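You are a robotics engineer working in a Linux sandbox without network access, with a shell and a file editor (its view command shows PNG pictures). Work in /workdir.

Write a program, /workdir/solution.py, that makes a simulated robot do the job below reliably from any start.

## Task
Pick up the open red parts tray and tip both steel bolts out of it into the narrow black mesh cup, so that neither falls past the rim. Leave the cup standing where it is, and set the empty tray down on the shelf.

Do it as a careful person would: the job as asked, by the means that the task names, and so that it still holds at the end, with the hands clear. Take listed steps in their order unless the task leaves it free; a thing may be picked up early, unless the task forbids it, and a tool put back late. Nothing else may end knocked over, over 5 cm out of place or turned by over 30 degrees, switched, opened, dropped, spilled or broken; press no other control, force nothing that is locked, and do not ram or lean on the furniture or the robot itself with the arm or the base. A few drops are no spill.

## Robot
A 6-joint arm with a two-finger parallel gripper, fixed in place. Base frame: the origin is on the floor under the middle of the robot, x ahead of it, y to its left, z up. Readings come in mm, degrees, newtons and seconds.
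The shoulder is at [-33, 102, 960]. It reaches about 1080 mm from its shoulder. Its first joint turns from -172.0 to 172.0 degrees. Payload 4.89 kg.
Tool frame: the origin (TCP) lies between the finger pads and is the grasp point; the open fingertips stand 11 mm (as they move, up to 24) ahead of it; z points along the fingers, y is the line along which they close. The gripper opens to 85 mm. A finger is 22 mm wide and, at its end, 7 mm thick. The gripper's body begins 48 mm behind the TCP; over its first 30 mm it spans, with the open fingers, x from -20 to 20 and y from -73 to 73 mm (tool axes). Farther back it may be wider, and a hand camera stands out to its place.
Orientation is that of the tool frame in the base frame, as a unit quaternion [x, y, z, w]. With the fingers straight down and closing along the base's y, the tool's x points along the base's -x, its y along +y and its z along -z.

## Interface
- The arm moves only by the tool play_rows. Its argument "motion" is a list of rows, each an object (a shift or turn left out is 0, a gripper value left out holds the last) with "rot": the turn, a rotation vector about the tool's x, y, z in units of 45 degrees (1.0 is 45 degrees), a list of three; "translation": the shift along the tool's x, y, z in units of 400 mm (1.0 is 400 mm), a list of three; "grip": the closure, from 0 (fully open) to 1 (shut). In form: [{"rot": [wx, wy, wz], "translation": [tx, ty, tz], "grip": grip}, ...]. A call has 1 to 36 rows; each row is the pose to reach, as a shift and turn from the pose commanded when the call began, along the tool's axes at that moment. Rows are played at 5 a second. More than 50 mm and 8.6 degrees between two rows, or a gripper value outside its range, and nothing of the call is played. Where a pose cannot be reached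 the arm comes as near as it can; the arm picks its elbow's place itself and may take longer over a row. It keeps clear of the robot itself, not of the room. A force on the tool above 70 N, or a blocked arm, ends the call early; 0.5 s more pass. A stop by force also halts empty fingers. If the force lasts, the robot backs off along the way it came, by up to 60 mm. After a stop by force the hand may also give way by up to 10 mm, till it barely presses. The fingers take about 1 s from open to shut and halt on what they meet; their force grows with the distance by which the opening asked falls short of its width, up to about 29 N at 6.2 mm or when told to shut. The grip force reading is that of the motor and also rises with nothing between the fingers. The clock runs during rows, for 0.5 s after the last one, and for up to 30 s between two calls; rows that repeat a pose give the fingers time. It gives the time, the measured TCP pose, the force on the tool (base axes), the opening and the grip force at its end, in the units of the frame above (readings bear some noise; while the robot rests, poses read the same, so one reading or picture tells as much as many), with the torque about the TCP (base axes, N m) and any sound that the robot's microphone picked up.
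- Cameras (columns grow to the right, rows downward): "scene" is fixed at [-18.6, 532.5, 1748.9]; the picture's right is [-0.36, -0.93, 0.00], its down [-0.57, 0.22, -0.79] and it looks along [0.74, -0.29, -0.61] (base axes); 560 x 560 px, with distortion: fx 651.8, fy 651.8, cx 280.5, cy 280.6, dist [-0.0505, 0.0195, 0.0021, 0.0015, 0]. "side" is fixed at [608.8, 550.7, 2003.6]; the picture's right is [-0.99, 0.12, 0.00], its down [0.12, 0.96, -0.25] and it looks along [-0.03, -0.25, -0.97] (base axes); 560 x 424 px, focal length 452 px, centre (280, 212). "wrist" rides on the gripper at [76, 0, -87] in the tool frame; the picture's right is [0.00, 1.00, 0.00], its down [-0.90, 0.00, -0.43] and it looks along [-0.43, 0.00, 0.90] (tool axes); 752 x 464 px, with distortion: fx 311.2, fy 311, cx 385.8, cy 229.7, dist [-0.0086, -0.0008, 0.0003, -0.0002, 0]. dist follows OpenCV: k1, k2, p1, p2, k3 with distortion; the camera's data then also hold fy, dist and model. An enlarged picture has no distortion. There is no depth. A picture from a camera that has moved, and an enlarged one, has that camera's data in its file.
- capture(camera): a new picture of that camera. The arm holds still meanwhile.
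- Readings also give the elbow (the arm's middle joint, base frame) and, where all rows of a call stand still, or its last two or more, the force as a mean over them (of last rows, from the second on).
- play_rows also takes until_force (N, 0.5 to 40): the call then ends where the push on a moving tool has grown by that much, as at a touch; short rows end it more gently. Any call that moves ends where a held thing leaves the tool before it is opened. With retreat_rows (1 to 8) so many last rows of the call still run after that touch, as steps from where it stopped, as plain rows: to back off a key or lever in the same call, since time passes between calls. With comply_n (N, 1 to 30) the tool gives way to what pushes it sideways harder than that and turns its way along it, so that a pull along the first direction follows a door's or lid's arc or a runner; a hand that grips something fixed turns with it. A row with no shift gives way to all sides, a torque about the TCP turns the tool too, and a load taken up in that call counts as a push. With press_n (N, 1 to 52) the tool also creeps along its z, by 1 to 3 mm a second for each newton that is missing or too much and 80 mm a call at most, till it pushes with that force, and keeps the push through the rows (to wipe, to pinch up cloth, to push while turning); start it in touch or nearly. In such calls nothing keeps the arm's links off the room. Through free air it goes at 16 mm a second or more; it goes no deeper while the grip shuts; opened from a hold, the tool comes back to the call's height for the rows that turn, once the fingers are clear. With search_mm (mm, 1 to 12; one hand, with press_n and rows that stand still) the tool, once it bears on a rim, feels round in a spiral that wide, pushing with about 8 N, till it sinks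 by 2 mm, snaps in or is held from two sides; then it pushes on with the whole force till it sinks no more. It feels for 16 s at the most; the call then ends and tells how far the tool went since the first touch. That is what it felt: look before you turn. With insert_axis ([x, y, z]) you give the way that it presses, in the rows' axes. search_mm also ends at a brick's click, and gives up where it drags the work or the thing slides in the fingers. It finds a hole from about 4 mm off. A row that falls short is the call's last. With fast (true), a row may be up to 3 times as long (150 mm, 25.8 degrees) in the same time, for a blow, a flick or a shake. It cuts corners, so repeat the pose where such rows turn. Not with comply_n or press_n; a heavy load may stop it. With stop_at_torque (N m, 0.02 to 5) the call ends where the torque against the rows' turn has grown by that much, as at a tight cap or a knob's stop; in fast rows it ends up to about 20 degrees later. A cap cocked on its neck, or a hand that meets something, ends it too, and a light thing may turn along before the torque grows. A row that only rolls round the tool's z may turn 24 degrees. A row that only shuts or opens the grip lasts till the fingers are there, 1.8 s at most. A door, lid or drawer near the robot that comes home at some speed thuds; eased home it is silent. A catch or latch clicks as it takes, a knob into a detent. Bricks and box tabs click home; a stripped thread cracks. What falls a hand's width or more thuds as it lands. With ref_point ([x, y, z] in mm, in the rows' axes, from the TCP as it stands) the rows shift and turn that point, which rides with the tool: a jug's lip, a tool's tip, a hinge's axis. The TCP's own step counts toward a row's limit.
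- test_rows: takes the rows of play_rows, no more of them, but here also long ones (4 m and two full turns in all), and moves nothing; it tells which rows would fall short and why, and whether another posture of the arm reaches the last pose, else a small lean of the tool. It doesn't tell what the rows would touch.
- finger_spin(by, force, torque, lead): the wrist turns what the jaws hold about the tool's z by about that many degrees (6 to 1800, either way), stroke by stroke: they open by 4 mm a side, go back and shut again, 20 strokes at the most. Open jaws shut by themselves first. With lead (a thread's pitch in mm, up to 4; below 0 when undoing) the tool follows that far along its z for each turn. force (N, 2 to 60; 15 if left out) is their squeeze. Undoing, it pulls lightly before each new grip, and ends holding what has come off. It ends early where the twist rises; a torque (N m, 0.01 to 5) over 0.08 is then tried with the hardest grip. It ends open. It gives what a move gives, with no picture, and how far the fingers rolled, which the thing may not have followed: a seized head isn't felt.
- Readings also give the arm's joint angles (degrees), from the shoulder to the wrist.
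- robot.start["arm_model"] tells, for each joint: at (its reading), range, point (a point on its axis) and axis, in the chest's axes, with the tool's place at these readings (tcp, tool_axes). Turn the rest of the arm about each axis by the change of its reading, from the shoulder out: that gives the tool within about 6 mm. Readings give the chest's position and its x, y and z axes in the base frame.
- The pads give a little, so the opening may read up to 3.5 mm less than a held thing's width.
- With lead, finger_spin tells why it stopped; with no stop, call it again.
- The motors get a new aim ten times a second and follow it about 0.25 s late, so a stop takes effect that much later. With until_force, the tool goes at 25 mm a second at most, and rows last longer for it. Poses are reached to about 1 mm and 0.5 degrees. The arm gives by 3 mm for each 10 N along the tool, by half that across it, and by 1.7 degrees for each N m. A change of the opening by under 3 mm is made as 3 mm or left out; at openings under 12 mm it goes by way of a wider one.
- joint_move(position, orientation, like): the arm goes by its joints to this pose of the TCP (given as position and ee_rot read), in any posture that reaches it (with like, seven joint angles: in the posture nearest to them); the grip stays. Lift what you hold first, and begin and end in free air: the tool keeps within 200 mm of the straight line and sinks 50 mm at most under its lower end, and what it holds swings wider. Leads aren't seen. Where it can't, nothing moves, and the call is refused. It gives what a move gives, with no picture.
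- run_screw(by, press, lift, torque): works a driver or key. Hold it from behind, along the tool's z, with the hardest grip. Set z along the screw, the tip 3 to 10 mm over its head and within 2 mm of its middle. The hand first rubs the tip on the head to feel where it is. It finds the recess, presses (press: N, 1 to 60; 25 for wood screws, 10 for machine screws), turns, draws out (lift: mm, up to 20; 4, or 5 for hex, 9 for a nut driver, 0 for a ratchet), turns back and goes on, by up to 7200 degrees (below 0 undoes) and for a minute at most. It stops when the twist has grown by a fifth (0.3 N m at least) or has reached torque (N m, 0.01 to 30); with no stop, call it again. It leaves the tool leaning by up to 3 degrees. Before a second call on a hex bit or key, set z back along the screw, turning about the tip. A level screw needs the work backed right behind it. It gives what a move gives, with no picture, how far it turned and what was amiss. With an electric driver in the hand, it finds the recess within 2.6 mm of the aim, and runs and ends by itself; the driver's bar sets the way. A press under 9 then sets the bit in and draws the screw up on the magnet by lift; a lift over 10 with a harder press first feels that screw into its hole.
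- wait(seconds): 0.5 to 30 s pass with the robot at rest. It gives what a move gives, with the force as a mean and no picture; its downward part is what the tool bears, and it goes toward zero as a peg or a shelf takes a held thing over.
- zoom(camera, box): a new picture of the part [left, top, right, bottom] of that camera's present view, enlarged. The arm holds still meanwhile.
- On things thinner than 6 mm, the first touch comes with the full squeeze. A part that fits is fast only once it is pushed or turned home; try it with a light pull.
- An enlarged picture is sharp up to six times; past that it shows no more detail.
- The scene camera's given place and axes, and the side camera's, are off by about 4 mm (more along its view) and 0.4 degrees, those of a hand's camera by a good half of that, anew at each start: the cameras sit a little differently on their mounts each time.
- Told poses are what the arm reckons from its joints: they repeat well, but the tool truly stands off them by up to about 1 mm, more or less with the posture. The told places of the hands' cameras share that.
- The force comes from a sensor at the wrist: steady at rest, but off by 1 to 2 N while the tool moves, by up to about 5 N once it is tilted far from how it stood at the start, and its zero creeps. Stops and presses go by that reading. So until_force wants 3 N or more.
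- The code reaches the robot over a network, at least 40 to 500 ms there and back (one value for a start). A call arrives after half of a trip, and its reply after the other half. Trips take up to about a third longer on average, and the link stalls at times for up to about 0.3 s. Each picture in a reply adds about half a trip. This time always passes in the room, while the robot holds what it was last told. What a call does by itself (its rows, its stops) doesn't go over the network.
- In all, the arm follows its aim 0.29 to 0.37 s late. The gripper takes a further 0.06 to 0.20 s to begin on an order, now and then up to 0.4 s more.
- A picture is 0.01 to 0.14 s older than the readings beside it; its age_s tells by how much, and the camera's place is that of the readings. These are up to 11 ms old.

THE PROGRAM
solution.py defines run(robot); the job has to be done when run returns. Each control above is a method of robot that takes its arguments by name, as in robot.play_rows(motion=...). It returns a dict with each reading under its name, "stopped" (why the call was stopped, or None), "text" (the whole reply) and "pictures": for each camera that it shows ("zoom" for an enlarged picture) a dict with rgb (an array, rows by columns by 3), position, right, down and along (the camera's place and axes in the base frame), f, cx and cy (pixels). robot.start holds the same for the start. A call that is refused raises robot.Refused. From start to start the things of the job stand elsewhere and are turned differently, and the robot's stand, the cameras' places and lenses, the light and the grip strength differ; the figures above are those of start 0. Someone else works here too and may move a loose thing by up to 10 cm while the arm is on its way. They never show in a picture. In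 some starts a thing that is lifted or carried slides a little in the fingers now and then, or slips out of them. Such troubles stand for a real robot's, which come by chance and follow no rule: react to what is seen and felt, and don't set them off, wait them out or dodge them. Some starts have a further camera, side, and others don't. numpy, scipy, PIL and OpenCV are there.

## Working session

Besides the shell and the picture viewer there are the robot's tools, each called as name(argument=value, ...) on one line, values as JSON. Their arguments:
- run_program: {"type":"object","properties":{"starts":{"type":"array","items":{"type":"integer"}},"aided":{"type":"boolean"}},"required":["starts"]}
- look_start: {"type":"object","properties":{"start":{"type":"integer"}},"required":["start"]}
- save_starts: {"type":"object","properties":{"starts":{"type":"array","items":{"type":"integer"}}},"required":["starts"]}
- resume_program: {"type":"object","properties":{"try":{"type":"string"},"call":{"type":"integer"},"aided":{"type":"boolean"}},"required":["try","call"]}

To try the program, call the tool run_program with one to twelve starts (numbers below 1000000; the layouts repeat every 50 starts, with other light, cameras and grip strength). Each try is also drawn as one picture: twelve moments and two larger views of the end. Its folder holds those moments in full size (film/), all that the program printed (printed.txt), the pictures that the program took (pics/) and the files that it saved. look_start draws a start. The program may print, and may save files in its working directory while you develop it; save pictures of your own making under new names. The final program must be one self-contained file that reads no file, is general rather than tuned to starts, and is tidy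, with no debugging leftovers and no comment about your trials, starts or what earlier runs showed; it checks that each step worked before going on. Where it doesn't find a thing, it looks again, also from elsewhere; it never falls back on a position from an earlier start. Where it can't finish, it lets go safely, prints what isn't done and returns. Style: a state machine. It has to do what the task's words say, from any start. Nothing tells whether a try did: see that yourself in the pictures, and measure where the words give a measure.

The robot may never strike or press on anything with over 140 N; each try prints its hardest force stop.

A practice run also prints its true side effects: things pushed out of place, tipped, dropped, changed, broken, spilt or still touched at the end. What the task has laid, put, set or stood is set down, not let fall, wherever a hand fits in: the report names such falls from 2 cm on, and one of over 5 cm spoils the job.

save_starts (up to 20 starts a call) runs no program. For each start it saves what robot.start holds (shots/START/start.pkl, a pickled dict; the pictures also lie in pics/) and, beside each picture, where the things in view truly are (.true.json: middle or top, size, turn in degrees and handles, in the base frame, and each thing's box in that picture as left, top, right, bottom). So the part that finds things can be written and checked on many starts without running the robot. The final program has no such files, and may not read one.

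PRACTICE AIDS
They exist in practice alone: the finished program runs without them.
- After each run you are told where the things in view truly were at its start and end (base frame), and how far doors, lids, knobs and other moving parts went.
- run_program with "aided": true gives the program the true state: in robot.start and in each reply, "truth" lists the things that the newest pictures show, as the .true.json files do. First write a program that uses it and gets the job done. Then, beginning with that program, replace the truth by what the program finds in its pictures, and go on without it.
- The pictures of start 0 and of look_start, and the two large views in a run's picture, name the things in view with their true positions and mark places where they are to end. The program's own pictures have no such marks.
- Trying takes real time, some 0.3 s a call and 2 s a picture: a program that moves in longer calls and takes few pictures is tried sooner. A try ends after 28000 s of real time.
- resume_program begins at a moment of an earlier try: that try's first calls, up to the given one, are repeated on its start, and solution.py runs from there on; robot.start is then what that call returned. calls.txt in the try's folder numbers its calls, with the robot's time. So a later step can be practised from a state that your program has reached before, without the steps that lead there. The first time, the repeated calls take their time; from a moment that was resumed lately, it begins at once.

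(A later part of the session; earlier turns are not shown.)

View /tmp/t.png

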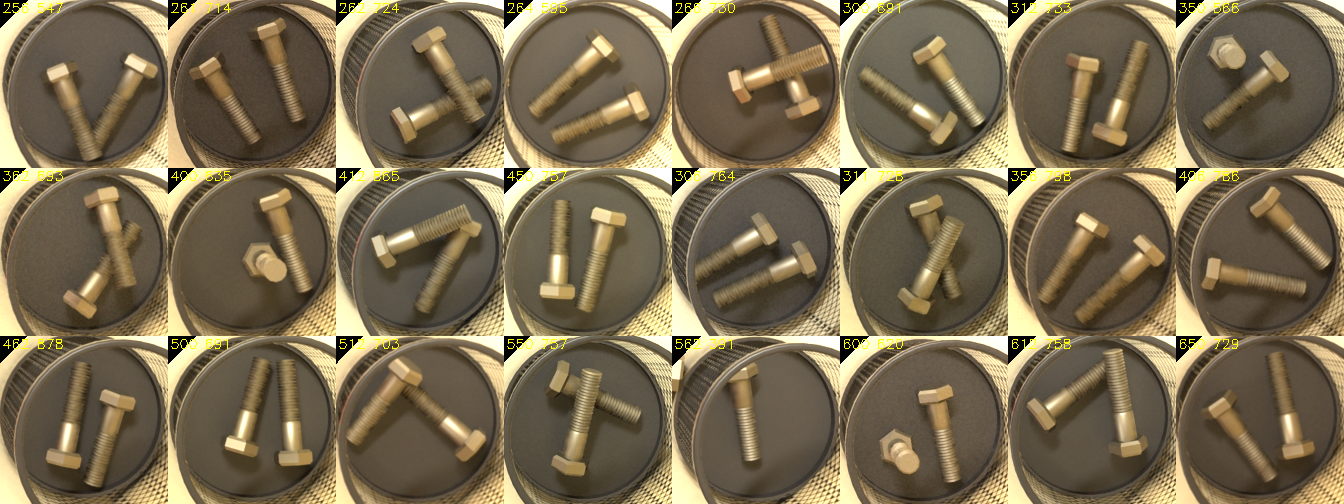

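```bash
cd /workdir; cat build.sh; wc -l dev/*.py; cat dev/p0_head.py dev/p1_arm.py
```

```text
#!/bin/sh
cd /workdir; cat dev/p0_head.py dev/p1_arm.py dev/p2_plan.py dev/p3_see.py dev/p4_room.py dev/p5_job.py $([ "$1" = probe ] && echo dev/probe.py) > solution.py; python3 -c "import solution"; rm -rf __pycache__
   26 dev/data.py
   23 dev/dip.py
    1 dev/env.py
   42 dev/exp1.py
   17 dev/exp2.py
   66 dev/exp3.py
   52 dev/fitshape.py
   20 dev/force.py
   14 dev/offs.py
  109 dev/p0_head.py
  112 dev/p1_arm.py
  242 dev/p2_plan.py
  250 dev/p3_see.py
   85 dev/p4_room.py
  436 dev/p5_job.py
   26 dev/plandbg.py
   21 dev/planrand.py
   18 dev/plantest.py
   49 dev/probe.py
   19 dev/rig.py
    9 dev/truthroom.py
 1637 total
"""Tip two bolts out of a red parts tray into a mesh cup, then set the tray down.

Lengths are in mm and angles in degrees. Poses are 4 x 4 matrices in the base frame.
The tray's own frame has its origin under the middle of its floor, x along its length,
y toward its high back wall and z up.

The class Job, at the end, is the state machine. The parts before it give it the arm's
kinematics, a planner for grasp, carry and pour, and the fitting of outlines to pictures.
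"""
import itertools
from collections import Counter
from dataclasses import dataclass
from enum import Enum

import cv2
import numpy as np
from scipy import ndimage
from scipy.optimize import least_squares
from scipy.spatial.transform import Rotation

# The things of the job.
TRAY_HALF_LENGTH, TRAY_HALF_WIDTH, TRAY_HEIGHT = 57.5, 42.4, 52.4
TRAY_FRONT_HEIGHT, TRAY_KNEE, TRAY_WALL = 29.5, -14.7, 2.5
TRAY = np.array([[side * x, y, z] for side in (-1, 1) for x, y, z in (
    (TRAY_HALF_LENGTH, TRAY_HALF_WIDTH, TRAY_HEIGHT),
    (TRAY_HALF_LENGTH, TRAY_KNEE, TRAY_HEIGHT),
    (TRAY_HALF_LENGTH, -TRAY_HALF_WIDTH, TRAY_FRONT_HEIGHT),
    (TRAY_HALF_LENGTH, TRAY_HALF_WIDTH, TRAY_FRONT_HEIGHT),
    (55.0, 41.0, 0.0),
    (55.0, -40.7, 0.0))])
CUP_RADIUS, CUP_HEIGHT = 40.0, 98.0
UP = np.array([0.0, 0.0, 1.0])


# ---------------------------------------------------------------- geometry

def turn(axis, degrees):
    """Rotation matrices about the x, y or z axis (0, 1, 2), for any array of angles."""
    angle = np.radians(np.asarray(degrees, float))
    i, j = (axis + 1) % 3, (axis + 2) % 3
    matrix = np.zeros(angle.shape + (3, 3))
    matrix[..., axis, axis] = 1
    matrix[..., i, i] = matrix[..., j, j] = np.cos(angle)
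    matrix[..., j, i], matrix[..., i, j] = np.sin(angle), -np.sin(angle)
    return matrix


def frame(rotation, position):
    rotation, position = np.asarray(rotation, float), np.asarray(position, float)
    pose = np.zeros(np.broadcast_shapes(rotation.shape[:-2], position.shape[:-1]) + (4, 4))
    pose[..., :3, :3], pose[..., :3, 3], pose[..., 3, 3] = rotation, position, 1
    return pose


def shifted(pose, by):
    return frame(pose[..., :3, :3], pose[..., :3, 3] + by)


def place(pose, points):
    """Points given in a pose's own frame, in the frame that holds the pose."""
    return points @ np.swapaxes(pose[..., :3, :3], -1, -2) + pose[..., None, :3, 3]


def nudge(change):
    """The pose for a shift (first three values) and a rotation vector (last three)."""
    return frame(Rotation.from_rotvec(change[3:], degrees=True).as_matrix(), change[:3])


def difference(start, end):
    """Shift and rotation vector from one pose to another, along the first one's axes."""
    step = np.linalg.inv(start) @ end
    return np.r_[step[:3, 3], Rotation.from_matrix(step[:3, :3]).as_rotvec(degrees=True)]


def heading(pose):
    return np.degrees(np.arctan2(pose[..., 1, 0], pose[..., 0, 0]))


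def lowest(trays):
    """The height of the lowest corner of trays at these poses."""
    return place(trays, TRAY)[..., 2].min(-1)


def wrap(degrees):
    return (degrees + 180) % 360 - 180


def norm(vectors):
    return np.linalg.norm(vectors, axis=-1)


def circle(radius, count):
    angle = np.arange(count) * 2 * np.pi / count
    return radius * np.stack([np.cos(angle), np.sin(angle), 0 * angle], 1)


def subdivide(poses, step, angle):
    """The path through the poses, without the first, in steps of at most that size."""
    def steps(start, end):
        change = difference(start, end)
        return max(norm(change[:3]) / step, norm(change[3:]) / angle, 1e-3)

    path = [poses[0]]
    for end, after in zip(poses[1:], [*poses[2:], None]):
        start = path[-1]
        if after is None or steps(start, end) + steps(end, after) > 1:
            count = int(np.ceil(steps(start, end)))
            path += [start @ nudge(difference(start, end) * (k + 1) / count) for k in range(count)]
    return path[1:]

# ---------------------------------------------------------------- the arm and the room

# Balls (x, y, z, radius) that wrap the nearly shut hand, its camera and the last link.
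HAND = np.array(
    [[sx * x, sy * y, z, r] for sx in (-1, 1) for sy in (-1, 1) for x, y, z, r in (
        (5, 16, 17, 8), (5, 16, -2, 9), (5, 35, -17, 11), (7, 46, -38, 12), (6, 55, -58, 14))]
    + [[0, 0, -58, 24], [80, 0, -93, 24], [52, 0, -108, 20], [-47, 0, -96, 25], [-40, 0, -170, 20]]
    + [[0, 0, z, 43] for z in (-105, -140, -180, -220, -265)], float)
LINK_RADIUS = 50.0


class Arm:
    """Closed-form kinematics of the arm with its elbow up, from the robot's own model."""

    def __init__(self, start):
        model, used = start["arm_model"], [0, 1, 3, 4, 5, 6]
        axes, origin = np.array(start["chest axes"]), np.array(start["chest position"])
        points = np.array(model["point"])[used] @ axes + origin
        across, out = np.array(model["axis"])[[1, 5]] @ axes
        self.limits = np.array(model["range"])[used]
        self.base = points[0]
        self.upper, self.fore = (norm(np.cross(points[k + 1] - points[k], across)) for k in (1, 2))
        self.offset = (points[4] - points[0]) @ across
        self.wrist = (points[4] - points[5]) @ out
        tcp = np.array(model["tcp"]) @ axes + origin
        self.hand = norm(np.cross(tcp - points[4], out))

    def solve(self, tool):
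        """Joint angles, spare reach, and points on the wrist and forearm for tool poses."""
        x, z = tool[..., :3, 0], tool[..., :3, 2]
        centre = tool[..., :3, 3] - self.hand * z - self.base
        q1 = np.arctan2(centre[..., 1], centre[..., 0]) - np.arcsin(
            self.offset / np.maximum(norm(centre[..., :2]), self.offset))
        radial = np.stack([np.cos(q1), np.sin(q1), 0 * q1], -1)
        across = np.cross(UP, radial)
        q5 = np.arccos(np.clip((z * across).sum(-1), -1, 1))
        out = np.cross(z, across) / np.maximum(np.sin(q5), 1e-6)[..., None]
        knuckle = centre - self.wrist * out
        r, h = (knuckle * radial).sum(-1), knuckle[..., 2]
        span = np.hypot(r, h)
        q3 = np.arccos(np.clip(
            (span ** 2 - self.upper ** 2 - self.fore ** 2) / (2 * self.upper * self.fore), -1, 1))
        q2 = np.arctan2(r, h) - np.arctan2(
            self.fore * np.sin(q3), self.upper + self.fore * np.cos(q3))
        q4 = q2 + q3 + np.pi / 2 - np.arctan2((out * radial).sum(-1), out[..., 2])
        q4 = (q4 + np.radians(76)) % (2 * np.pi) - np.radians(76)
        q6 = np.arctan2(-(x * np.cross(z, out)).sum(-1), -(x * out).sum(-1))
        elbow = self.upper * (np.sin(q2)[..., None] * radial + np.cos(q2)[..., None] * UP)
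        forearm_end = knuckle - self.offset * across
        links = [centre - 50 * out, knuckle - 20 * out, knuckle - 70 * across,
                 forearm_end - 15 * across]
        links += [forearm_end + part * (elbow - forearm_end) for part in (0.15, 0.3, 0.5)]
        return (np.degrees(np.stack([q1, q2, q3, q4, q5, q6], -1)),
                self.upper + self.fore - span, np.stack(links, -2) + self.base)

    def pose(self, joints):
        q1, q2, q3, q4, q5, q6 = np.moveaxis(np.asarray(joints, float), -1, 0)
        swing = turn(2, q1)
        upper, fore, last = (swing @ turn(1, angle) for angle in (q2, q2 + q3, q2 + q3 - q4))
        rotation = last @ turn(0, 90 - q5) @ turn(1, 180) @ turn(2, q6)
        position = (self.base + self.upper * upper[..., 2] + self.fore * fore[..., 2]
                    + self.offset * swing[..., 1] + self.wrist * last[..., 0]
                    + self.hand * rotation[..., 2])
        return frame(rotation, position)


class Room:
    """The shelf, the wall behind it and the clutter on it."""

    CELL, TOP = 6.0, 330.0

    def __init__(self, level, inward, front, wall, middle):
        self.level, self.inward, self.front, self.wall = level, inward, front, wall
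        self.along = np.cross(inward, UP)
        self.axes = np.array([self.along, inward, UP])
        self.corner = np.array([middle @ self.along - 700, front - 120, level])
        self.shape = (int(1400 / self.CELL), int((wall - front + 120) / self.CELL) + 1,
                      int(self.TOP / self.CELL))
        self.distance = np.full(self.shape, self.TOP)

    def cells(self):
        index = np.stack(np.meshgrid(*map(np.arange, self.shape), indexing="ij"), -1)
        return ((index + 0.5) * self.CELL + self.corner) @ self.axes

    def fill(self, occupied):
        """Take these cells, and all below them, as clutter."""
        solid = np.maximum.accumulate(occupied[..., ::-1], -1)[..., ::-1]
        if solid.any():
            self.distance = (ndimage.distance_transform_edt(~solid) - 0.5) * self.CELL

    def to_clutter(self, points):
        index = (points @ self.axes.T - self.corner) / self.CELL - 0.5
        inside = np.clip(index, 0, np.array(self.shape) - 1)
        near = ndimage.map_coordinates(self.distance, np.moveaxis(inside, -1, 0), order=1)
        return np.hypot(near, norm(index - inside) * self.CELL)

    def to_wall(self, points):
        return self.wall - points @ self.inward

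    def to_surface(self, points):
        """Height over the shelf, or over the space kept for the machine in front of it."""
        ahead = self.front - points @ self.inward
        return points[..., 2] - self.level - np.clip(0.6 * (ahead - 20), 0, 25)


def to_cup(points, cup):
    beside = norm(points[..., :2] - cup[:2]) - CUP_RADIUS
    above = points[..., 2] - cup[2] - CUP_HEIGHT
    return np.hypot(np.maximum(beside, 0), np.maximum(above, 0)) + np.minimum(
        np.maximum(beside, above), 0)
```

```bash
cd /workdir; cat dev/p5_job.py
```

```text
# ---------------------------------------------------------------- the hand

AJAR, SHUT = 0.74, 1.0


def gripper_parts(width):
    """Convex parts, in the tool's frame, that cover the gripper as its own camera sees it."""
    pad = width / 2
    parts = (([-11, 11], [(pad, 22), (pad + 7, 22), (pad, -18), (pad + 11, -18)]),
             ([-13, 13], [(pad + 3, -8), (pad + 14, -8), (pad + 3, -62), (pad + 20, -62)]),
             ([-14, 14], [(pad + 8, -20), (pad + 27, -20), (62, -62), (20, -62)]),
             ([-19, 19], [(0, -54), (52, -54), (0, -70), (52, -70)]))
    return [np.array([(x, side * y, z) for x in depths for y, z in outline])
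            for side in (-1, 1) for depths, outline in parts]


class Hand:
    """The robot's controls and its newest readings."""

    def __init__(self, robot):
        self.robot = robot
        self.mounts = {camera: np.zeros(6) for camera in MOUNT_ERROR}
        self.fixed_cameras = [name for name in ("scene", "side") if name in robot.start["pictures"]]
        self.first_views = [View(name, robot.start["pictures"][name], self.mounts)
                            for name in self.fixed_cameras]
        self.note(robot.start)
        eye = np.array(robot.start["pictures"]["wrist"]["position"])
        self.camera = (eye - self.pose[:3, 3]) @ self.pose[:3, :3]

    def note(self, reply):
        self.pose = frame(Rotation.from_quat(reply["ee_rot"]).as_matrix(), reply["position"])
        self.width, self.stopped = reply["width"], reply.get("stopped")

    @property
    def pinches_wall(self):
        return 1.2 < self.width < 5.5

    def move(self, poses, step=20, angle=6, grip=None, **options):
        """Go through these tool poses, so many mm and degrees a row. Tells whether it arrived."""
        path = subdivide([self.pose, *poses], step, angle)
        for first in range(0, len(path), 34):
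            part = path[first:first + 34]
            changes = [difference(self.pose, pose) for pose in part + 2 * part[-1:]]
            rows = [{"translation": list(change[:3] / 400), "rot": list(change[3:] / 45)}
                    | ({} if grip is None else {"grip": grip}) for change in changes]
            self.note(self.robot.play_rows(motion=rows, **options))
            if self.stopped or norm(difference(self.pose, part[-1])) > 8:
                return False
        return True

    def set_grip(self, grip):
        self.note(self.robot.play_rows(motion=[{"grip": grip}] * 3))

    def wait(self, seconds):
        self.note(self.robot.wait(seconds=seconds))

    def look(self, camera="wrist", box=None):
        """A new picture: the whole view, or this box of it enlarged."""
        if box is None:
            picture = self.robot.capture(camera=camera)["pictures"][camera]
        else:
            picture = self.robot.zoom(camera=camera, box=box)["pictures"]["zoom"]
        view = View(camera, picture, self.mounts)
        for part in gripper_parts(self.width) if camera == "wrist" else ():
            view.hide(place(self.pose, part), 5)
        return view


# ---------------------------------------------------------------- the job

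LOOKOUT_SWINGS = (10, -25, 35, -60, 20, -10)
LOOKOUT_JOINTS = (-8, 65, 87, 90, 0)
BOLT_AREA = 125  # The least that shows of a bolt from above, in mm2.


def standing(values):
    """The pose of a tray that stands at x, y and z with a heading."""
    return frame(turn(2, values[3]), values[:3])


class State(Enum):
    FIND, OVERVIEW, SURVEY, PLAN, APPROACH, GRASP, LIFT, CARRY, AIM, POUR = range(10)
    RETRACE, SET_DOWN, RELEASE, INSPECT, GIVE_UP, DONE = range(10, 16)


class Job:
    """A state machine. Each state is the method of its name, and gives the next state."""

    MOST_VISITS = {State.FIND: 7, State.SURVEY: 7, State.PLAN: 7}

    def __init__(self, robot):
        self.hand, self.arm = Hand(robot), Arm(robot.start)
        self.visits = Counter()
        self.focus = self.room = self.cup = self.tray = None
        self.views = self.chosen = self.grip = self.tilts = self.way_back = None
        self.barred = []
        self.holding = False
        self.trouble = "the job was not begun"

    def run(self):
        state = State.FIND
        while state is not State.DONE:
            self.visits[state] += 1
            if self.visits[state] > self.MOST_VISITS.get(state, np.inf):
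                state = State.GIVE_UP
            try:
                state = getattr(self, state.name.lower())()
            except (self.hand.robot.Refused, ValueError) as error:
                state = self.fail(f"{state.name.lower()} could not go on ({error})",
                                  State.DONE if state is State.GIVE_UP else State.GIVE_UP)

    def fail(self, trouble, state):
        print(f"{trouble}; next: {state.name.lower()}")
        self.trouble = trouble
        return state

    # ------------------------------------------------------------ helpers

    @property
    def planner(self):
        return Planner(self.arm, self.room, self.cup)

    def travel(self, pose):
        return self.hand.move(self.planner.route(self.hand.pose, pose), 40, 8, grip=AJAR)

    def look_from(self, eye, target, flipped=False):
        self.travel(self.planner.vantage(eye, target, self.hand.camera, flipped))
        return self.hand.look()

    @property
    def held_tray(self):
        return self.hand.pose @ np.linalg.inv(self.grip)

    @property
    def has_tipped(self):
        return self.visits[State.POUR] > 0

    def move_tray(self, trays, step=20, angle=6, **options):
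        """Take the held tray through these poses. Tells whether it arrived, still held.

        The hand leans to make up for a slide only where the arm has the room for it.
        """
        leaning = trays @ self.grip
        as_planned = frame((trays @ self.chosen.grasp.tool)[:, :3, :3], leaning[:, :3, 3])
        sag = lowest(trays) - lowest(as_planned @ np.linalg.inv(self.grip))
        as_planned = shifted(as_planned, sag[:, None] * UP)
        cost, planned_cost = self.planner.tool_cost(np.array([leaning, as_planned]))
        tools = leaning if cost < planned_cost + 10 else as_planned
        return self.hand.move(tools, step, angle, **options) and self.hand.pinches_wall

    def remember(self, trays, rise=0):
        """Add to the way back as much of a path as the tray has come, raised by so much."""
        reached = norm((trays - self.held_tray)[:, :3, 3]).argmin()
        self.way_back += list(shifted(trays, rise * UP)[:reached + 1])

    def fit_both(self, views, tray, reaches, calibrate):
        """Fit the tray, the cup and the shelf's height. Gives how well the outlines agree."""
        values, counts = fit_outlines(
            views, lambda values: {"red": place(standing(values), TRAY), "dark": CUP + values[[4, 5, 2]]},
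            np.r_[tray[:3, 3], heading(tray), self.cup[:2]], np.full(6, 30.0), reaches, calibrate)
        self.tray, self.cup = standing(values), values[[4, 5, 2]]
        return counts

    def locate(self, views, levels):
        """Find the tray and the cup. Tells whether most pictures, and the last, bear it out."""
        cup, cup_found = guess_cup(views, levels)
        tray, tray_found = guess_tray(views, cup[2]) if cup_found > 0.3 else (None, 0)
        if tray_found < 0.3:
            return False
        fits = []
        for flip in (0, 180):
            self.cup = cup
            counts = self.fit_both(views, tray @ frame(turn(2, flip), [0, 0, 0]), (12, 6, 3), False)
            fits.append((counts["red"][:, 0].sum(), self.tray, self.cup))
        _, tray, self.cup = max(fits, key=lambda fit: fit[0])
        counts = self.fit_both(views, tray, (6, 3, 3), len(views) > 1)
        verdicts = [agrees(count, 0.6 if len(views) > 1 else 0.4) for count in counts.values()]
        return all(verdict[-1] and verdict.mean() > 0.6 for verdict in verdicts)

    def refit_tray(self, view):
        """Correct the standing tray's pose from a picture. Tells whether it is still about there."""
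        change = track(view, "red", lambda change: place(self.tray @ standing(change), TRAY),
                       [2, 2, 0.3, 2], 12)
        if change is not None:
            self.tray = self.tray @ standing(change)
        return change is not None

    def refit_cup(self, view):
        """Correct the cup's place from a picture. Tells whether it is still about there."""
        shift = track(view, "dark", lambda shift: CUP + self.cup + shift, [6, 6, 0.3], 18, part=0.5)
        if shift is not None and norm(shift) > 3:
            self.cup = self.cup + shift
        return shift is not None

    def refit_grip(self, view):
        """Find how the tray now sits in the fingers. Tells whether the hold is still sound."""
        held = np.linalg.inv(self.grip)
        slide = track(view, "red", lambda slide: place(self.hand.pose @ nudge(slide) @ held, TRAY),
                      [8, 1, 8, 1, 10, 1], 20)
        if slide is None:
            return False
        self.grip = np.linalg.inv(nudge(slide) @ held)
        view.hide(place(self.held_tray, TRAY), 4)
        drift = difference(self.chosen.grasp.tool, self.grip)
        return self.grip[2, 3] < GRIP_HEIGHT + 15 and norm(drift[3:]) < 22

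    def cup_in_place(self, view):
        """Check on the cup in a wrist picture, else with the fixed cameras. Follows it if it has gone."""
        views = []
        for camera in ["wrist"] + self.hand.fixed_cameras:
            views.append(self.hand.look(camera) if views else view)
            if self.refit_cup(views[-1]):
                return True
        for other in views:
            cup, score = guess_cup([other], [self.cup[2]])
            if score > 0.55 and 20 < norm(cup - self.cup) < 160:
                self.cup = cup
                return False
        hidden = find_edges(view, "dark", CUP + self.cup, 3).in_sight < 40
        return hidden or self.visits[State.PLAN] > 3

    def hindrance(self):
        """Look at the held tray and the cup. Tells what stands in the way of the pour, if anything."""
        view = self.hand.look()
        if not self.refit_grip(view):
            return "the tray has slipped in the fingers"
        if not self.cup_in_place(view):
            return "the cup has been moved"
        tilts = [tilt for tilt in self.tilts if tilt <= max(MAIN_TILT, self.tilts[1])]
        cost, _ = self.planner.pour_cost(self.grip, self.chosen.corner, [self.chosen.bearing], tilts)
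        return "there is no room to tip further" if cost[0] >= UNSAFE else None

    # ------------------------------------------------------------ states

    def find(self):
        """Spot the cup roughly: with the fixed cameras, then with the hand swung about the base."""
        cameras = self.hand.fixed_cameras
        if self.visits[State.FIND] > 1:
            cameras = ["wrist"] + cameras
            joints = [LOOKOUT_SWINGS[self.visits[State.FIND] - 2], *LOOKOUT_JOINTS]
            if self.room:
                self.travel(self.arm.pose(joints))
            else:
                way = np.linspace(self.arm.solve(self.hand.pose)[0], joints, 20)
                self.hand.move(self.arm.pose(way), 40, 8, grip=AJAR)
            if self.hand.stopped:
                return self.fail("the arm met something as it went to look around", State.GIVE_UP)
        for camera in cameras:
            view = self.hand.look(camera)
            cup, score = guess_cup([view], np.arange(500, 1220, 35))
            if score > 0.55:
                tray, score = guess_tray([view], cup[2])
                near = score > 0.6 and norm(tray[:3, 3] - cup) < 600
                self.cup, self.focus = cup, (cup + tray[:3, 3]) / 2 if near else cup
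                return State.OVERVIEW
        return self.fail("the cup is not in sight", State.FIND)

    def overview(self):
        """From well back, find the tray, the cup and the lie of the shelf."""
        outward = self.focus * [1, 1, 0] / norm(self.focus[:2])
        depth = self.focus @ outward
        self.room = Room(self.focus[2], outward, depth - 130, depth + 40, self.focus)
        view = self.look_from(self.focus - 260 * outward + 470 * UP, self.focus)
        if not self.locate([view], self.focus[2] + np.arange(-120, 121, 10)):
            return self.fail("the tray and the cup are not both in sight", State.FIND)
        room = find_shelf([view], np.array([self.tray[:3, 3], self.cup]))
        if not room:
            return self.fail("the shelf's edges are not in sight", State.FIND)
        self.room = room
        return State.SURVEY

    def survey(self):
        """Measure the things, the shelf and its clutter from several sides."""
        room = self.room
        low, high = np.sort(np.array([self.tray[:3, 3], self.cup]) @ room.along)
        middle, depth = (low + high) / 2, (room.front + room.wall) / 2
        views = []
        for at, back, height, toward, flipped in (
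                (high + 170, 230, 430, middle + 30, False), (middle, 430, 380, middle, False),
                (low - 250, 250, 430, low, False), (low - 170, 30, 470, low - 50, True),
                (high, 30, 450, middle + 30, True), (middle - 40, 110, 450, middle - 20, True)):
            views.append(self.look_from([at, depth - back, room.level + height] @ room.axes,
                                        [toward, depth, room.level + 30] @ room.axes, flipped))
        if not self.locate(views, room.level + np.arange(-32, 33, 8)):
            again = State.SURVEY if self.visits[State.SURVEY] % 2 else State.FIND
            return self.fail("the pictures do not agree on the tray and the cup", again)
        room = find_shelf(views[::-1], np.array([self.tray[:3, 3], self.cup]))
        if not room:
            return self.fail("the shelf's edges are not in sight", State.FIND)
        room.fill(find_clutter(views, room, [place(self.tray, TRAY), CUP + self.cup]))
        if not self.views:
            things = {"red": place(self.tray, TRAY), "dark": CUP + self.cup}
            for view in self.hand.first_views:
                fit_outlines([view], lambda _: things, np.zeros(0), np.zeros(0), (24, 12, 6), True)
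        self.room, self.views = room, views
        return State.INSPECT if self.has_tipped else State.PLAN

    def plan(self):
        """Choose the wall to pinch, the corner to pour from and the way to the cup."""
        self.chosen = self.planner.plan(self.tray)
        if not self.chosen:
            return self.fail("no safe way to pour was found", State.SURVEY)
        self.grip = self.chosen.grasp.tool
        self.tilts = POUR_TILTS if self.has_tipped else POUR_TILTS[:-1]
        return State.APPROACH

    def approach(self):
        """Come down over the tray's wall, making sure that the things have not been moved."""
        if not self.travel(shifted(self.tray @ self.grip, (HOVER + 50) * UP)):
            return self.fail("the way to the tray was blocked", State.SURVEY)
        for height in (HOVER - 20, 0, None):
            view = self.hand.look()
            if not self.refit_tray(view) or (height and not self.cup_in_place(view)):
                return self.fail("the tray or the cup has been moved", State.RELEASE)
            self.views.append(view)
            if height is not None and not self.hand.move(
                    [shifted(self.tray @ self.grip, height * UP)], 10, until_force=6):
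                return self.fail("the hand met something over the tray", State.RELEASE)
        if not self.has_tipped:
            self.fit_both(self.views, self.tray, (5, 3, 2), True)
        return State.GRASP

    def grasp(self):
        """Pinch the tray's wall."""
        self.hand.set_grip(SHUT)
        if not self.hand.pinches_wall:
            return self.fail("the fingers did not close on the tray's wall", State.RELEASE)
        self.holding = True
        return State.LIFT

    def lift(self):
        """Raise the tray a little and see that it has come along."""
        self.way_back = [self.tray, self.chosen.carry[0]]
        if not self.move_tray(self.chosen.carry[:1], 8):
            return self.fail("the tray slipped as it was lifted", State.SET_DOWN)
        hindrance = self.hindrance()
        return self.fail(hindrance, State.SET_DOWN) if hindrance else State.CARRY

    def carry(self):
        """Take the tray over the cup, tipping it far enough to gather the bolts in a corner."""
        for part in np.split(self.chosen.carry[1:], [RISE_POSES]):
            arrived = self.move_tray(part)
            self.remember(part)
            if not arrived:
                return self.fail("the tray slipped or met something on the way", State.RETRACE)
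        return State.AIM

    def aim(self):
        """Before each stage of the pour, see how the tray is held and where the cup stands."""
        hindrance = self.hindrance()
        return self.fail(hindrance, State.RETRACE) if hindrance else State.POUR

    def pour(self):
        """Tip the tray on slowly by one stage."""
        tilts = np.linspace(*self.tilts[:2], 6)
        trays = self.planner.pour(self.grip, self.chosen.corner, [self.chosen.bearing], tilts)[0][0]
        arrived = self.hand.move(trays @ self.grip, 6, 2.6) and self.hand.pinches_wall
        self.remember(trays, np.interp(tilts, [ENTRY_TILT, 80], [2, 15])[:, None])
        if not arrived:
            return self.fail("the tray slipped or met something over the cup", State.RETRACE)
        self.tilts = self.tilts[1:]
        if len(self.tilts) > 1:
            return State.AIM
        self.hand.wait(1.0)
        return State.RETRACE

    def retrace(self):
        """Carry the tray back the way it came, until it is level and high over its place."""
        path, self.way_back = self.way_back[:RISE_POSES:-1], self.way_back[:RISE_POSES + 2]
        if path and self.hand.pinches_wall and not self.move_tray(np.array(path), 20, 7):
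            return self.fail("the tray slipped or met something on the way back", State.SET_DOWN)
        return State.SET_DOWN

    def set_down(self):
        """Lower the tray until the shelf takes it. If it is stopped sooner, try another place."""
        if not self.hand.pinches_wall:
            return State.RELEASE
        view = self.hand.look()
        self.refit_grip(view)
        self.cup_in_place(view)
        way = self.planner.way_down(self.chosen.grasp.tool, np.array(self.way_back[::-1]), self.barred)
        self.tray = way[-1]
        free_air = way[:-1][way[:-1, 2, 3] < self.held_tray[2, 3] + 10]
        if not len(free_air) or self.move_tray(free_air):
            self.move_tray(shifted(self.tray, -10 * UP)[None], 3, 3, until_force=4)
        height = lowest(self.held_tray) - self.room.level
        if not self.hand.pinches_wall or height < 10 or len(self.barred) > 2:
            return State.RELEASE
        self.barred.append(self.tray[:3, 3])
        self.way_back = [self.tray, shifted(self.tray, (height + FIRST_LIFT) * UP)]
        self.hand.move([shifted(self.hand.pose, FIRST_LIFT * UP)], 10)
        return self.fail("the tray was stopped above the shelf", State.SET_DOWN)

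    def release(self):
        """Open the fingers and take the hand up out of the tray."""
        set_down = self.holding and self.hand.pinches_wall
        self.hand.set_grip(AJAR)
        self.holding = False
        rise = max(self.room.level + GRIP_HEIGHT + HOVER - self.hand.pose[2, 3], 10)
        self.hand.move([shifted(self.hand.pose, rise * UP)], 12)
        return State.INSPECT if set_down and self.has_tipped else State.SURVEY

    def inspect(self):
        """See from above that the tray stands empty and that the cup still stands."""
        back = 40 * self.room.inward
        view = self.look_from(self.cup - back + 400 * UP, self.cup + 30 * UP, True)
        if not self.refit_cup(view):
            return self.fail("the cup is not where it stood", State.SURVEY)
        view = self.hand.look(box=box_round(view, CUP + self.cup))
        filled = steel_in_cup(view, self.cup) > 2 * BOLT_AREA
        view = self.look_from(self.tray[:3, 3] - back + 400 * UP, self.tray[:3, 3], True)
        if not self.refit_tray(view):
            return self.fail("the tray does not stand where it was set down", State.SURVEY)
        view = self.hand.look(box=box_round(view, place(self.tray, TRAY)))
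        if steel_in_tray(view, self.tray) > BOLT_AREA:
            return self.fail("a bolt is still in the tray", State.PLAN)
        if not filled:
            return self.fail("the tray is empty but the bolts are not seen in the cup", State.GIVE_UP)
        print("Done: the bolts lie in the standing cup and the tray stands empty on the shelf.")
        return State.DONE

    def give_up(self):
        """Say what is left undone, and put down what is held."""
        left = "the result is not confirmed" if self.has_tipped else "the bolts have not been poured"
        print(f"Not finished: {self.trouble}; {left}.")
        if self.holding:
            self.retrace()
            self.set_down()
            self.release()
        return State.DONE


def run(robot):
    Job(robot).run()
```

```bash
cd /workdir; cat dev/p2_plan.py
```

```text
# ---------------------------------------------------------------- planning

UNSAFE = 100.0
GRIP_HEIGHT = 48.0
FIRST_LIFT, HOVER = 25.0, 70.0
RISE_POSES = 4
WALL_GAP, RIM_GAP = 5.0, 5.0

# The tilts at which the pour halts. The bolts can leave a front (-1) or a back (1) corner
# from its spill tilt on, and most have left by the main tilt.
POUR_TILTS = (55.0, 68.0, 80.0, 92.0, 105.0, 113.0, 121.0, 129.0)
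ENTRY_TILT, MAIN_TILT = POUR_TILTS[0], POUR_TILTS[4]
SPILL_TILT = {-1: 80.0, 1: 92.0}

TRAY_POINTS = np.unique(np.array(
    [(a + b) / 2 for a in TRAY for b in TRAY if (abs(a - b) < 3).sum() >= 2]).round(), axis=0)


@dataclass
class Corner:
    """A corner of the tray: end is the sign of its x, side that of its y."""
    end: int
    side: int

    @property
    def lip(self):
        height = TRAY_HEIGHT if self.side > 0 else TRAY_FRONT_HEIGHT
        return np.array([self.end * TRAY_HALF_LENGTH, self.side * TRAY_HALF_WIDTH, height])

    @property
    def bearing(self):
        """The direction, in the tray's frame, in which the bolts run."""
        slant = 45.0 if self.side > 0 else 50.0
        return self.side * (slant if self.end > 0 else 180 - slant)

    def tipped(self, tilts):
        """The tray's rotations when it pours from this corner along the base's x."""
        return turn(1, tilts) @ turn(2, -self.bearing)


@dataclass
class Grasp:
    """The tool's pose in the tray's frame, and the corners that it leaves free to pour from."""
    tool: np.ndarray
    corners: list

    @property
    def blindness(self):
        """A cost for a camera that hangs low, from where it can't see how the tray is held."""
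        return 15 * max(-0.2 - self.tool[2, 0], 0)


@dataclass
class Plan:
    cost: float
    grasp: Grasp
    corner: Corner
    bearing: float
    carry: np.ndarray


def wall_grasps():
    """Pinches on the three high walls, with the hand leaning in the wall's plane."""
    back, side = TRAY_HALF_WIDTH - TRAY_WALL / 2, TRAY_HALF_LENGTH - TRAY_WALL / 2
    grasps = []
    for camera, lean in itertools.product((0, 180), (-50, -40, -30, -15, 0, 15, 30, 40, 50)):
        pitch = turn(1, 180 + lean) @ turn(2, camera)
        grasps.append(Grasp(frame(pitch, [0, back, GRIP_HEIGHT]), [Corner(-1, -1), Corner(1, -1)]))
        for end in (-1, 1):
            spot = [end * side, 12 - max(0, lean) / 5 + min(0, lean) / 10, GRIP_HEIGHT]
            grasps.append(Grasp(frame(turn(2, 90) @ pitch, spot), [Corner(-end, -1), Corner(-end, 1)]))
    return grasps


def shortfall(value, least, ample):
    """0 where a margin is ample, 1 where it is the least to plan with, steep beyond."""
    part = np.maximum(ample - value, 0) / (ample - least)
    return part ** 2 + 6 * UNSAFE * np.maximum(part - 1, 0)


class Planner:
    """Rates and chooses paths. A cost of UNSAFE or more means that a margin is used up."""

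    def __init__(self, arm, room, cup):
        self.arm, self.room, self.cup = arm, room, cup

    def tool_cost(self, tool):
        """The cost of tool paths, whose poses run along the last axis before the matrices."""
        room = self.room
        joints, reach, links = self.arm.solve(tool)
        balls = np.concatenate([place(tool, HAND[:, :3]), links], -2)
        radii = np.r_[HAND[:, 3], np.full(links.shape[-2], LINK_RADIUS)]
        gap = np.minimum.reduce([room.to_wall(balls), room.to_surface(balls),
                                 room.to_clutter(balls), to_cup(balls, self.cup)]) - radii
        small = radii < 20
        own = norm(balls[..., :len(HAND) - 2, None, :] - links[..., None, 3:, :])
        own = (own - HAND[:-2, 3:] - LINK_RADIUS).min((-1, -2))
        spare = np.minimum(joints - self.arm.limits[:, 0], self.arm.limits[:, 1] - joints).min(-1)
        cost = (shortfall(gap[..., small].min(-1), 3, 20) + shortfall(gap[..., ~small].min(-1), 6, 45)
                + shortfall(own, 5, 30) + shortfall(spare, 3, 15) + shortfall(reach, 6, 35)
                + shortfall(90 - abs(joints[..., 4] - 90), 14, 35))
        jump = abs(np.diff(joints, axis=-2)).max((-1, -2), initial=0) > 70
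        return cost.max(-1) + UNSAFE * jump

    def descent_cost(self, tool):
        return self.tool_cost(shifted(tool[..., None, :, :], np.linspace(0, HOVER, 3)[:, None] * UP))

    def route(self, start, end):
        """The best path for the empty hand: up, across by its joints, and down."""
        paths, lengths = [], []
        for height, back in itertools.product((130, 200, 270, 340), (0, 70, 150)):
            ends = np.array([start, end])
            rise = np.maximum(self.room.level + height - ends[:, 2, 3], 0)
            by = rise[:, None] * UP - back * self.room.inward
            joints = self.arm.solve(shifted(ends, by))[0]
            parts = np.linspace(0, 1, 6)[:-1, None]
            paths.append(np.concatenate([shifted(start, parts * by[0]),
                                         self.arm.pose(np.linspace(*joints, 30)),
                                         shifted(end, parts[::-1] * by[1])]))
            lengths.append(norm(by).sum() / 1000)
        paths = np.array(paths)
        costs = self.tool_cost(paths[:, :, None])
        costs = np.maximum(costs - np.maximum(costs[:, :1], costs[:, -1:]), 0).max(-1) + costs.mean(-1)
        return paths[(costs + lengths).argmin()]

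    def vantage(self, eye, target, camera, flipped=False):
        """A safe tool pose from which the wrist camera, near the eye, sees a target beside the fingers."""
        toward = (self.arm.base - eye) * [1, 1, 0]
        eyes = eye + np.arange(0, 400, 25)[:, None] * toward / norm(toward)
        rays = (target - eyes) / norm(target - eyes)[:, None]
        x = np.cross(self.room.along if flipped else -self.room.along, rays)
        x /= norm(x)[:, None]
        rolls = np.array([0, -20, 20, -40, 40])[:, None]
        rotations = np.stack([x, np.cross(rays, x), rays], -1) @ turn(2, rolls) @ turn(1, 11)
        poses = frame(rotations, eyes - rotations @ camera)
        costs = self.tool_cost(poses[:, :, None]) + norm(eyes - eye) / 250 + abs(rolls) / 100
        return poses[np.unravel_index(costs.argmin(), costs.shape)]

    def way_down(self, grip, way, barred):
        """A way down for the level tray: this one or, if it is not free, one to another place."""
        def apart(trays):
            return sum(shortfall(norm(trays[..., :3, 3] - spot), 70, 100) for spot in barred)

        cup_gap = to_cup(place(way, TRAY_POINTS), self.cup).min()
        if cup_gap > 8 and self.tool_cost(way @ grip) + apart(way[-1]) < UNSAFE:
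            return way
        room = self.room
        steps = np.array(list(itertools.product(range(-300, 301, 15), range(-150, 151, 15), [0])))
        trays = shifted(way[-1], steps @ room.axes)
        inside = trays[:, :3, 3] @ room.inward - room.front
        cost = (self.descent_cost(trays @ grip) + shortfall(self.tray_gap(trays), 5, 20)
                + shortfall(inside, 55, 80) + apart(trays) + norm(steps) / 100)
        heights = np.array([[way[0, 2, 3] - way[-1, 2, 3]], [FIRST_LIFT], [0]])
        return shifted(trays[cost.argmin()], heights * UP)

    def tray_gap(self, tray, mind_cup=True):
        points = place(tray, TRAY_POINTS)
        gap = np.minimum(self.room.to_wall(points), self.room.to_clutter(points))
        return (np.minimum(gap, to_cup(points, self.cup)) if mind_cup else gap).min(-1)

    def stand_off(self, tray, grip, gap):
        """How far trays have to move off the wall to clear it and to stay within reach."""
        room, tool = self.room, tray @ grip
        push = np.maximum.reduce([
            gap - room.to_wall(place(tray, TRAY)).min(-1), np.zeros(tray.shape[:-2]),
            (HAND[:, 3] + 20 - room.to_wall(place(tool, HAND[:, :3]))).max(-1)])
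        for _ in range(3):
            _, reach, links = self.arm.solve(shifted(tool, -push[..., None] * room.inward))
            push += np.maximum.reduce([1.2 * (22 - reach), 0 * push,
                                       LINK_RADIUS + 25 - room.to_wall(links).min(-1)])
        return push

    def pour(self, grip, corner, bearings, tilts):
        """Tray poses (bearing by tilt) for a pour, and how far each is kept from its aim.

        The lip stays short of the cup's middle, since the bolts leave it moving forward,
        and the whole tray stays above the rim, so that it cannot drag the cup.
        """
        swing = turn(2, np.asarray(bearings, float)[:, None])
        rotation = swing @ corner.tipped(tilts)
        short_of_middle = np.interp(tilts, [90, 130], [15, 20])[:, None]
        tray = frame(rotation, self.cup - short_of_middle * swing[..., 0] - rotation @ corner.lip)
        height = self.cup[2] + CUP_HEIGHT + np.interp(tilts, [ENTRY_TILT, 80], [14, RIM_GAP])
        tray = shifted(tray, (height - lowest(tray))[..., None] * UP)
        push = self.stand_off(tray, grip, WALL_GAP)
        return shifted(tray, -push[..., None] * self.room.inward), push

    def pour_cost(self, grip, corner, bearings, tilts):
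        """The cost of a pour toward each bearing, and the tray's pose as that begins."""
        trays, push = self.pour(grip, corner, bearings, tilts)
        leeway = np.interp(np.array(tilts) - SPILL_TILT[corner.side], [-10, 0, 10], [300, 16, 0])
        cost = (self.tool_cost(trays @ grip) + 7 * shortfall((leeway - push).min(-1), -21, 0)
                + shortfall(self.tray_gap(trays, mind_cup=False).min(-1), 2, 4))
        return cost, trays[:, 0]

    def carry(self, grip, start, end, corner, bearing, tilt):
        """The best path from a level tray pose to one tipped toward a bearing, and its cost."""
        room, parts, middle = self.room, np.linspace(0, 1, 15), TRAY_HEIGHT / 2 * UP
        first, last = place(start, middle[None])[0], place(end, middle[None])[0]
        toward = np.sign((last - first) @ room.along) * room.along
        outset = heading(start) + corner.bearing
        short = wrap(bearing - outset)
        crossings, lengths = [], []
        for forward, aside, haste, spin in itertools.product(
                (0, 40, 90), (0, 60), (0.4, 1, 2.5), (short, short - np.copysign(360, short))):
            via = first - forward * room.inward + aside * toward
            progress = np.minimum(parts * haste, 1) if haste > 1 else parts ** (1 / haste)
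            rotation = turn(2, outset + spin * parts) @ corner.tipped(tilt * progress)
            crossings.append(frame(rotation, via + parts[:, None] * (last - via) - rotation @ middle))
            lengths.append(abs(spin) / 400 + (forward + aside) / 600)
        cross = np.array(crossings)[:, :-1]
        cross = shifted(cross, (self.cup[2] + CUP_HEIGHT + 16 - lowest(cross))[..., None] * UP)
        cross = shifted(cross, -self.stand_off(cross, grip, 15)[..., None] * room.inward)
        climb = (cross[:, :1, :3, 3] - start[:3, 3]) / RISE_POSES
        rise = shifted(start, np.arange(RISE_POSES)[:, None] * climb)
        paths = np.concatenate([rise, cross, np.tile(end, (len(cross), 1, 1, 1))], 1)
        gap = self.tray_gap(paths[:, :-1])
        overhang = (room.front - place(paths, middle[None])[..., 0, :] @ room.inward).max(-1)
        cost = (self.tool_cost(paths @ grip) + lengths + shortfall(-overhang, -100, 40)
                + shortfall(gap[:, :RISE_POSES].min(-1) - np.minimum(gap[:, 0], 8), -2, 0)
                + shortfall(gap[:, RISE_POSES:].min(-1), 6, 14))
        return cost.min(), paths[cost.argmin()]

    def plan(self, tray):
        """The cheapest grasp, carry and pour for a tray that rests at this pose, or None."""
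        start = shifted(tray, FIRST_LIFT * UP)
        bearings, options = np.arange(0, 360, 10.0), []
        for grasp in wall_grasps():
            first = self.descent_cost(tray @ grasp.tool) + grasp.blindness
            for corner in grasp.corners if first < UNSAFE else []:
                costs, ends = self.pour_cost(grasp.tool, corner, bearings, POUR_TILTS[:-1])
                options += [(first + cost, grasp, corner, bearing, end)
                            for cost, bearing, end in zip(costs, bearings, ends) if cost < UNSAFE]
        best = None
        for cost, grasp, corner, bearing, end in sorted(options, key=lambda option: option[0])[:150]:
            if cost >= (best.cost if best else UNSAFE):
                break
            extra, path = self.carry(grasp.tool, start, end, corner, bearing, ENTRY_TILT)
            if cost + extra < (best.cost if best else UNSAFE):
                best = Plan(cost + extra, grasp, corner, bearing, path)
        return best
```

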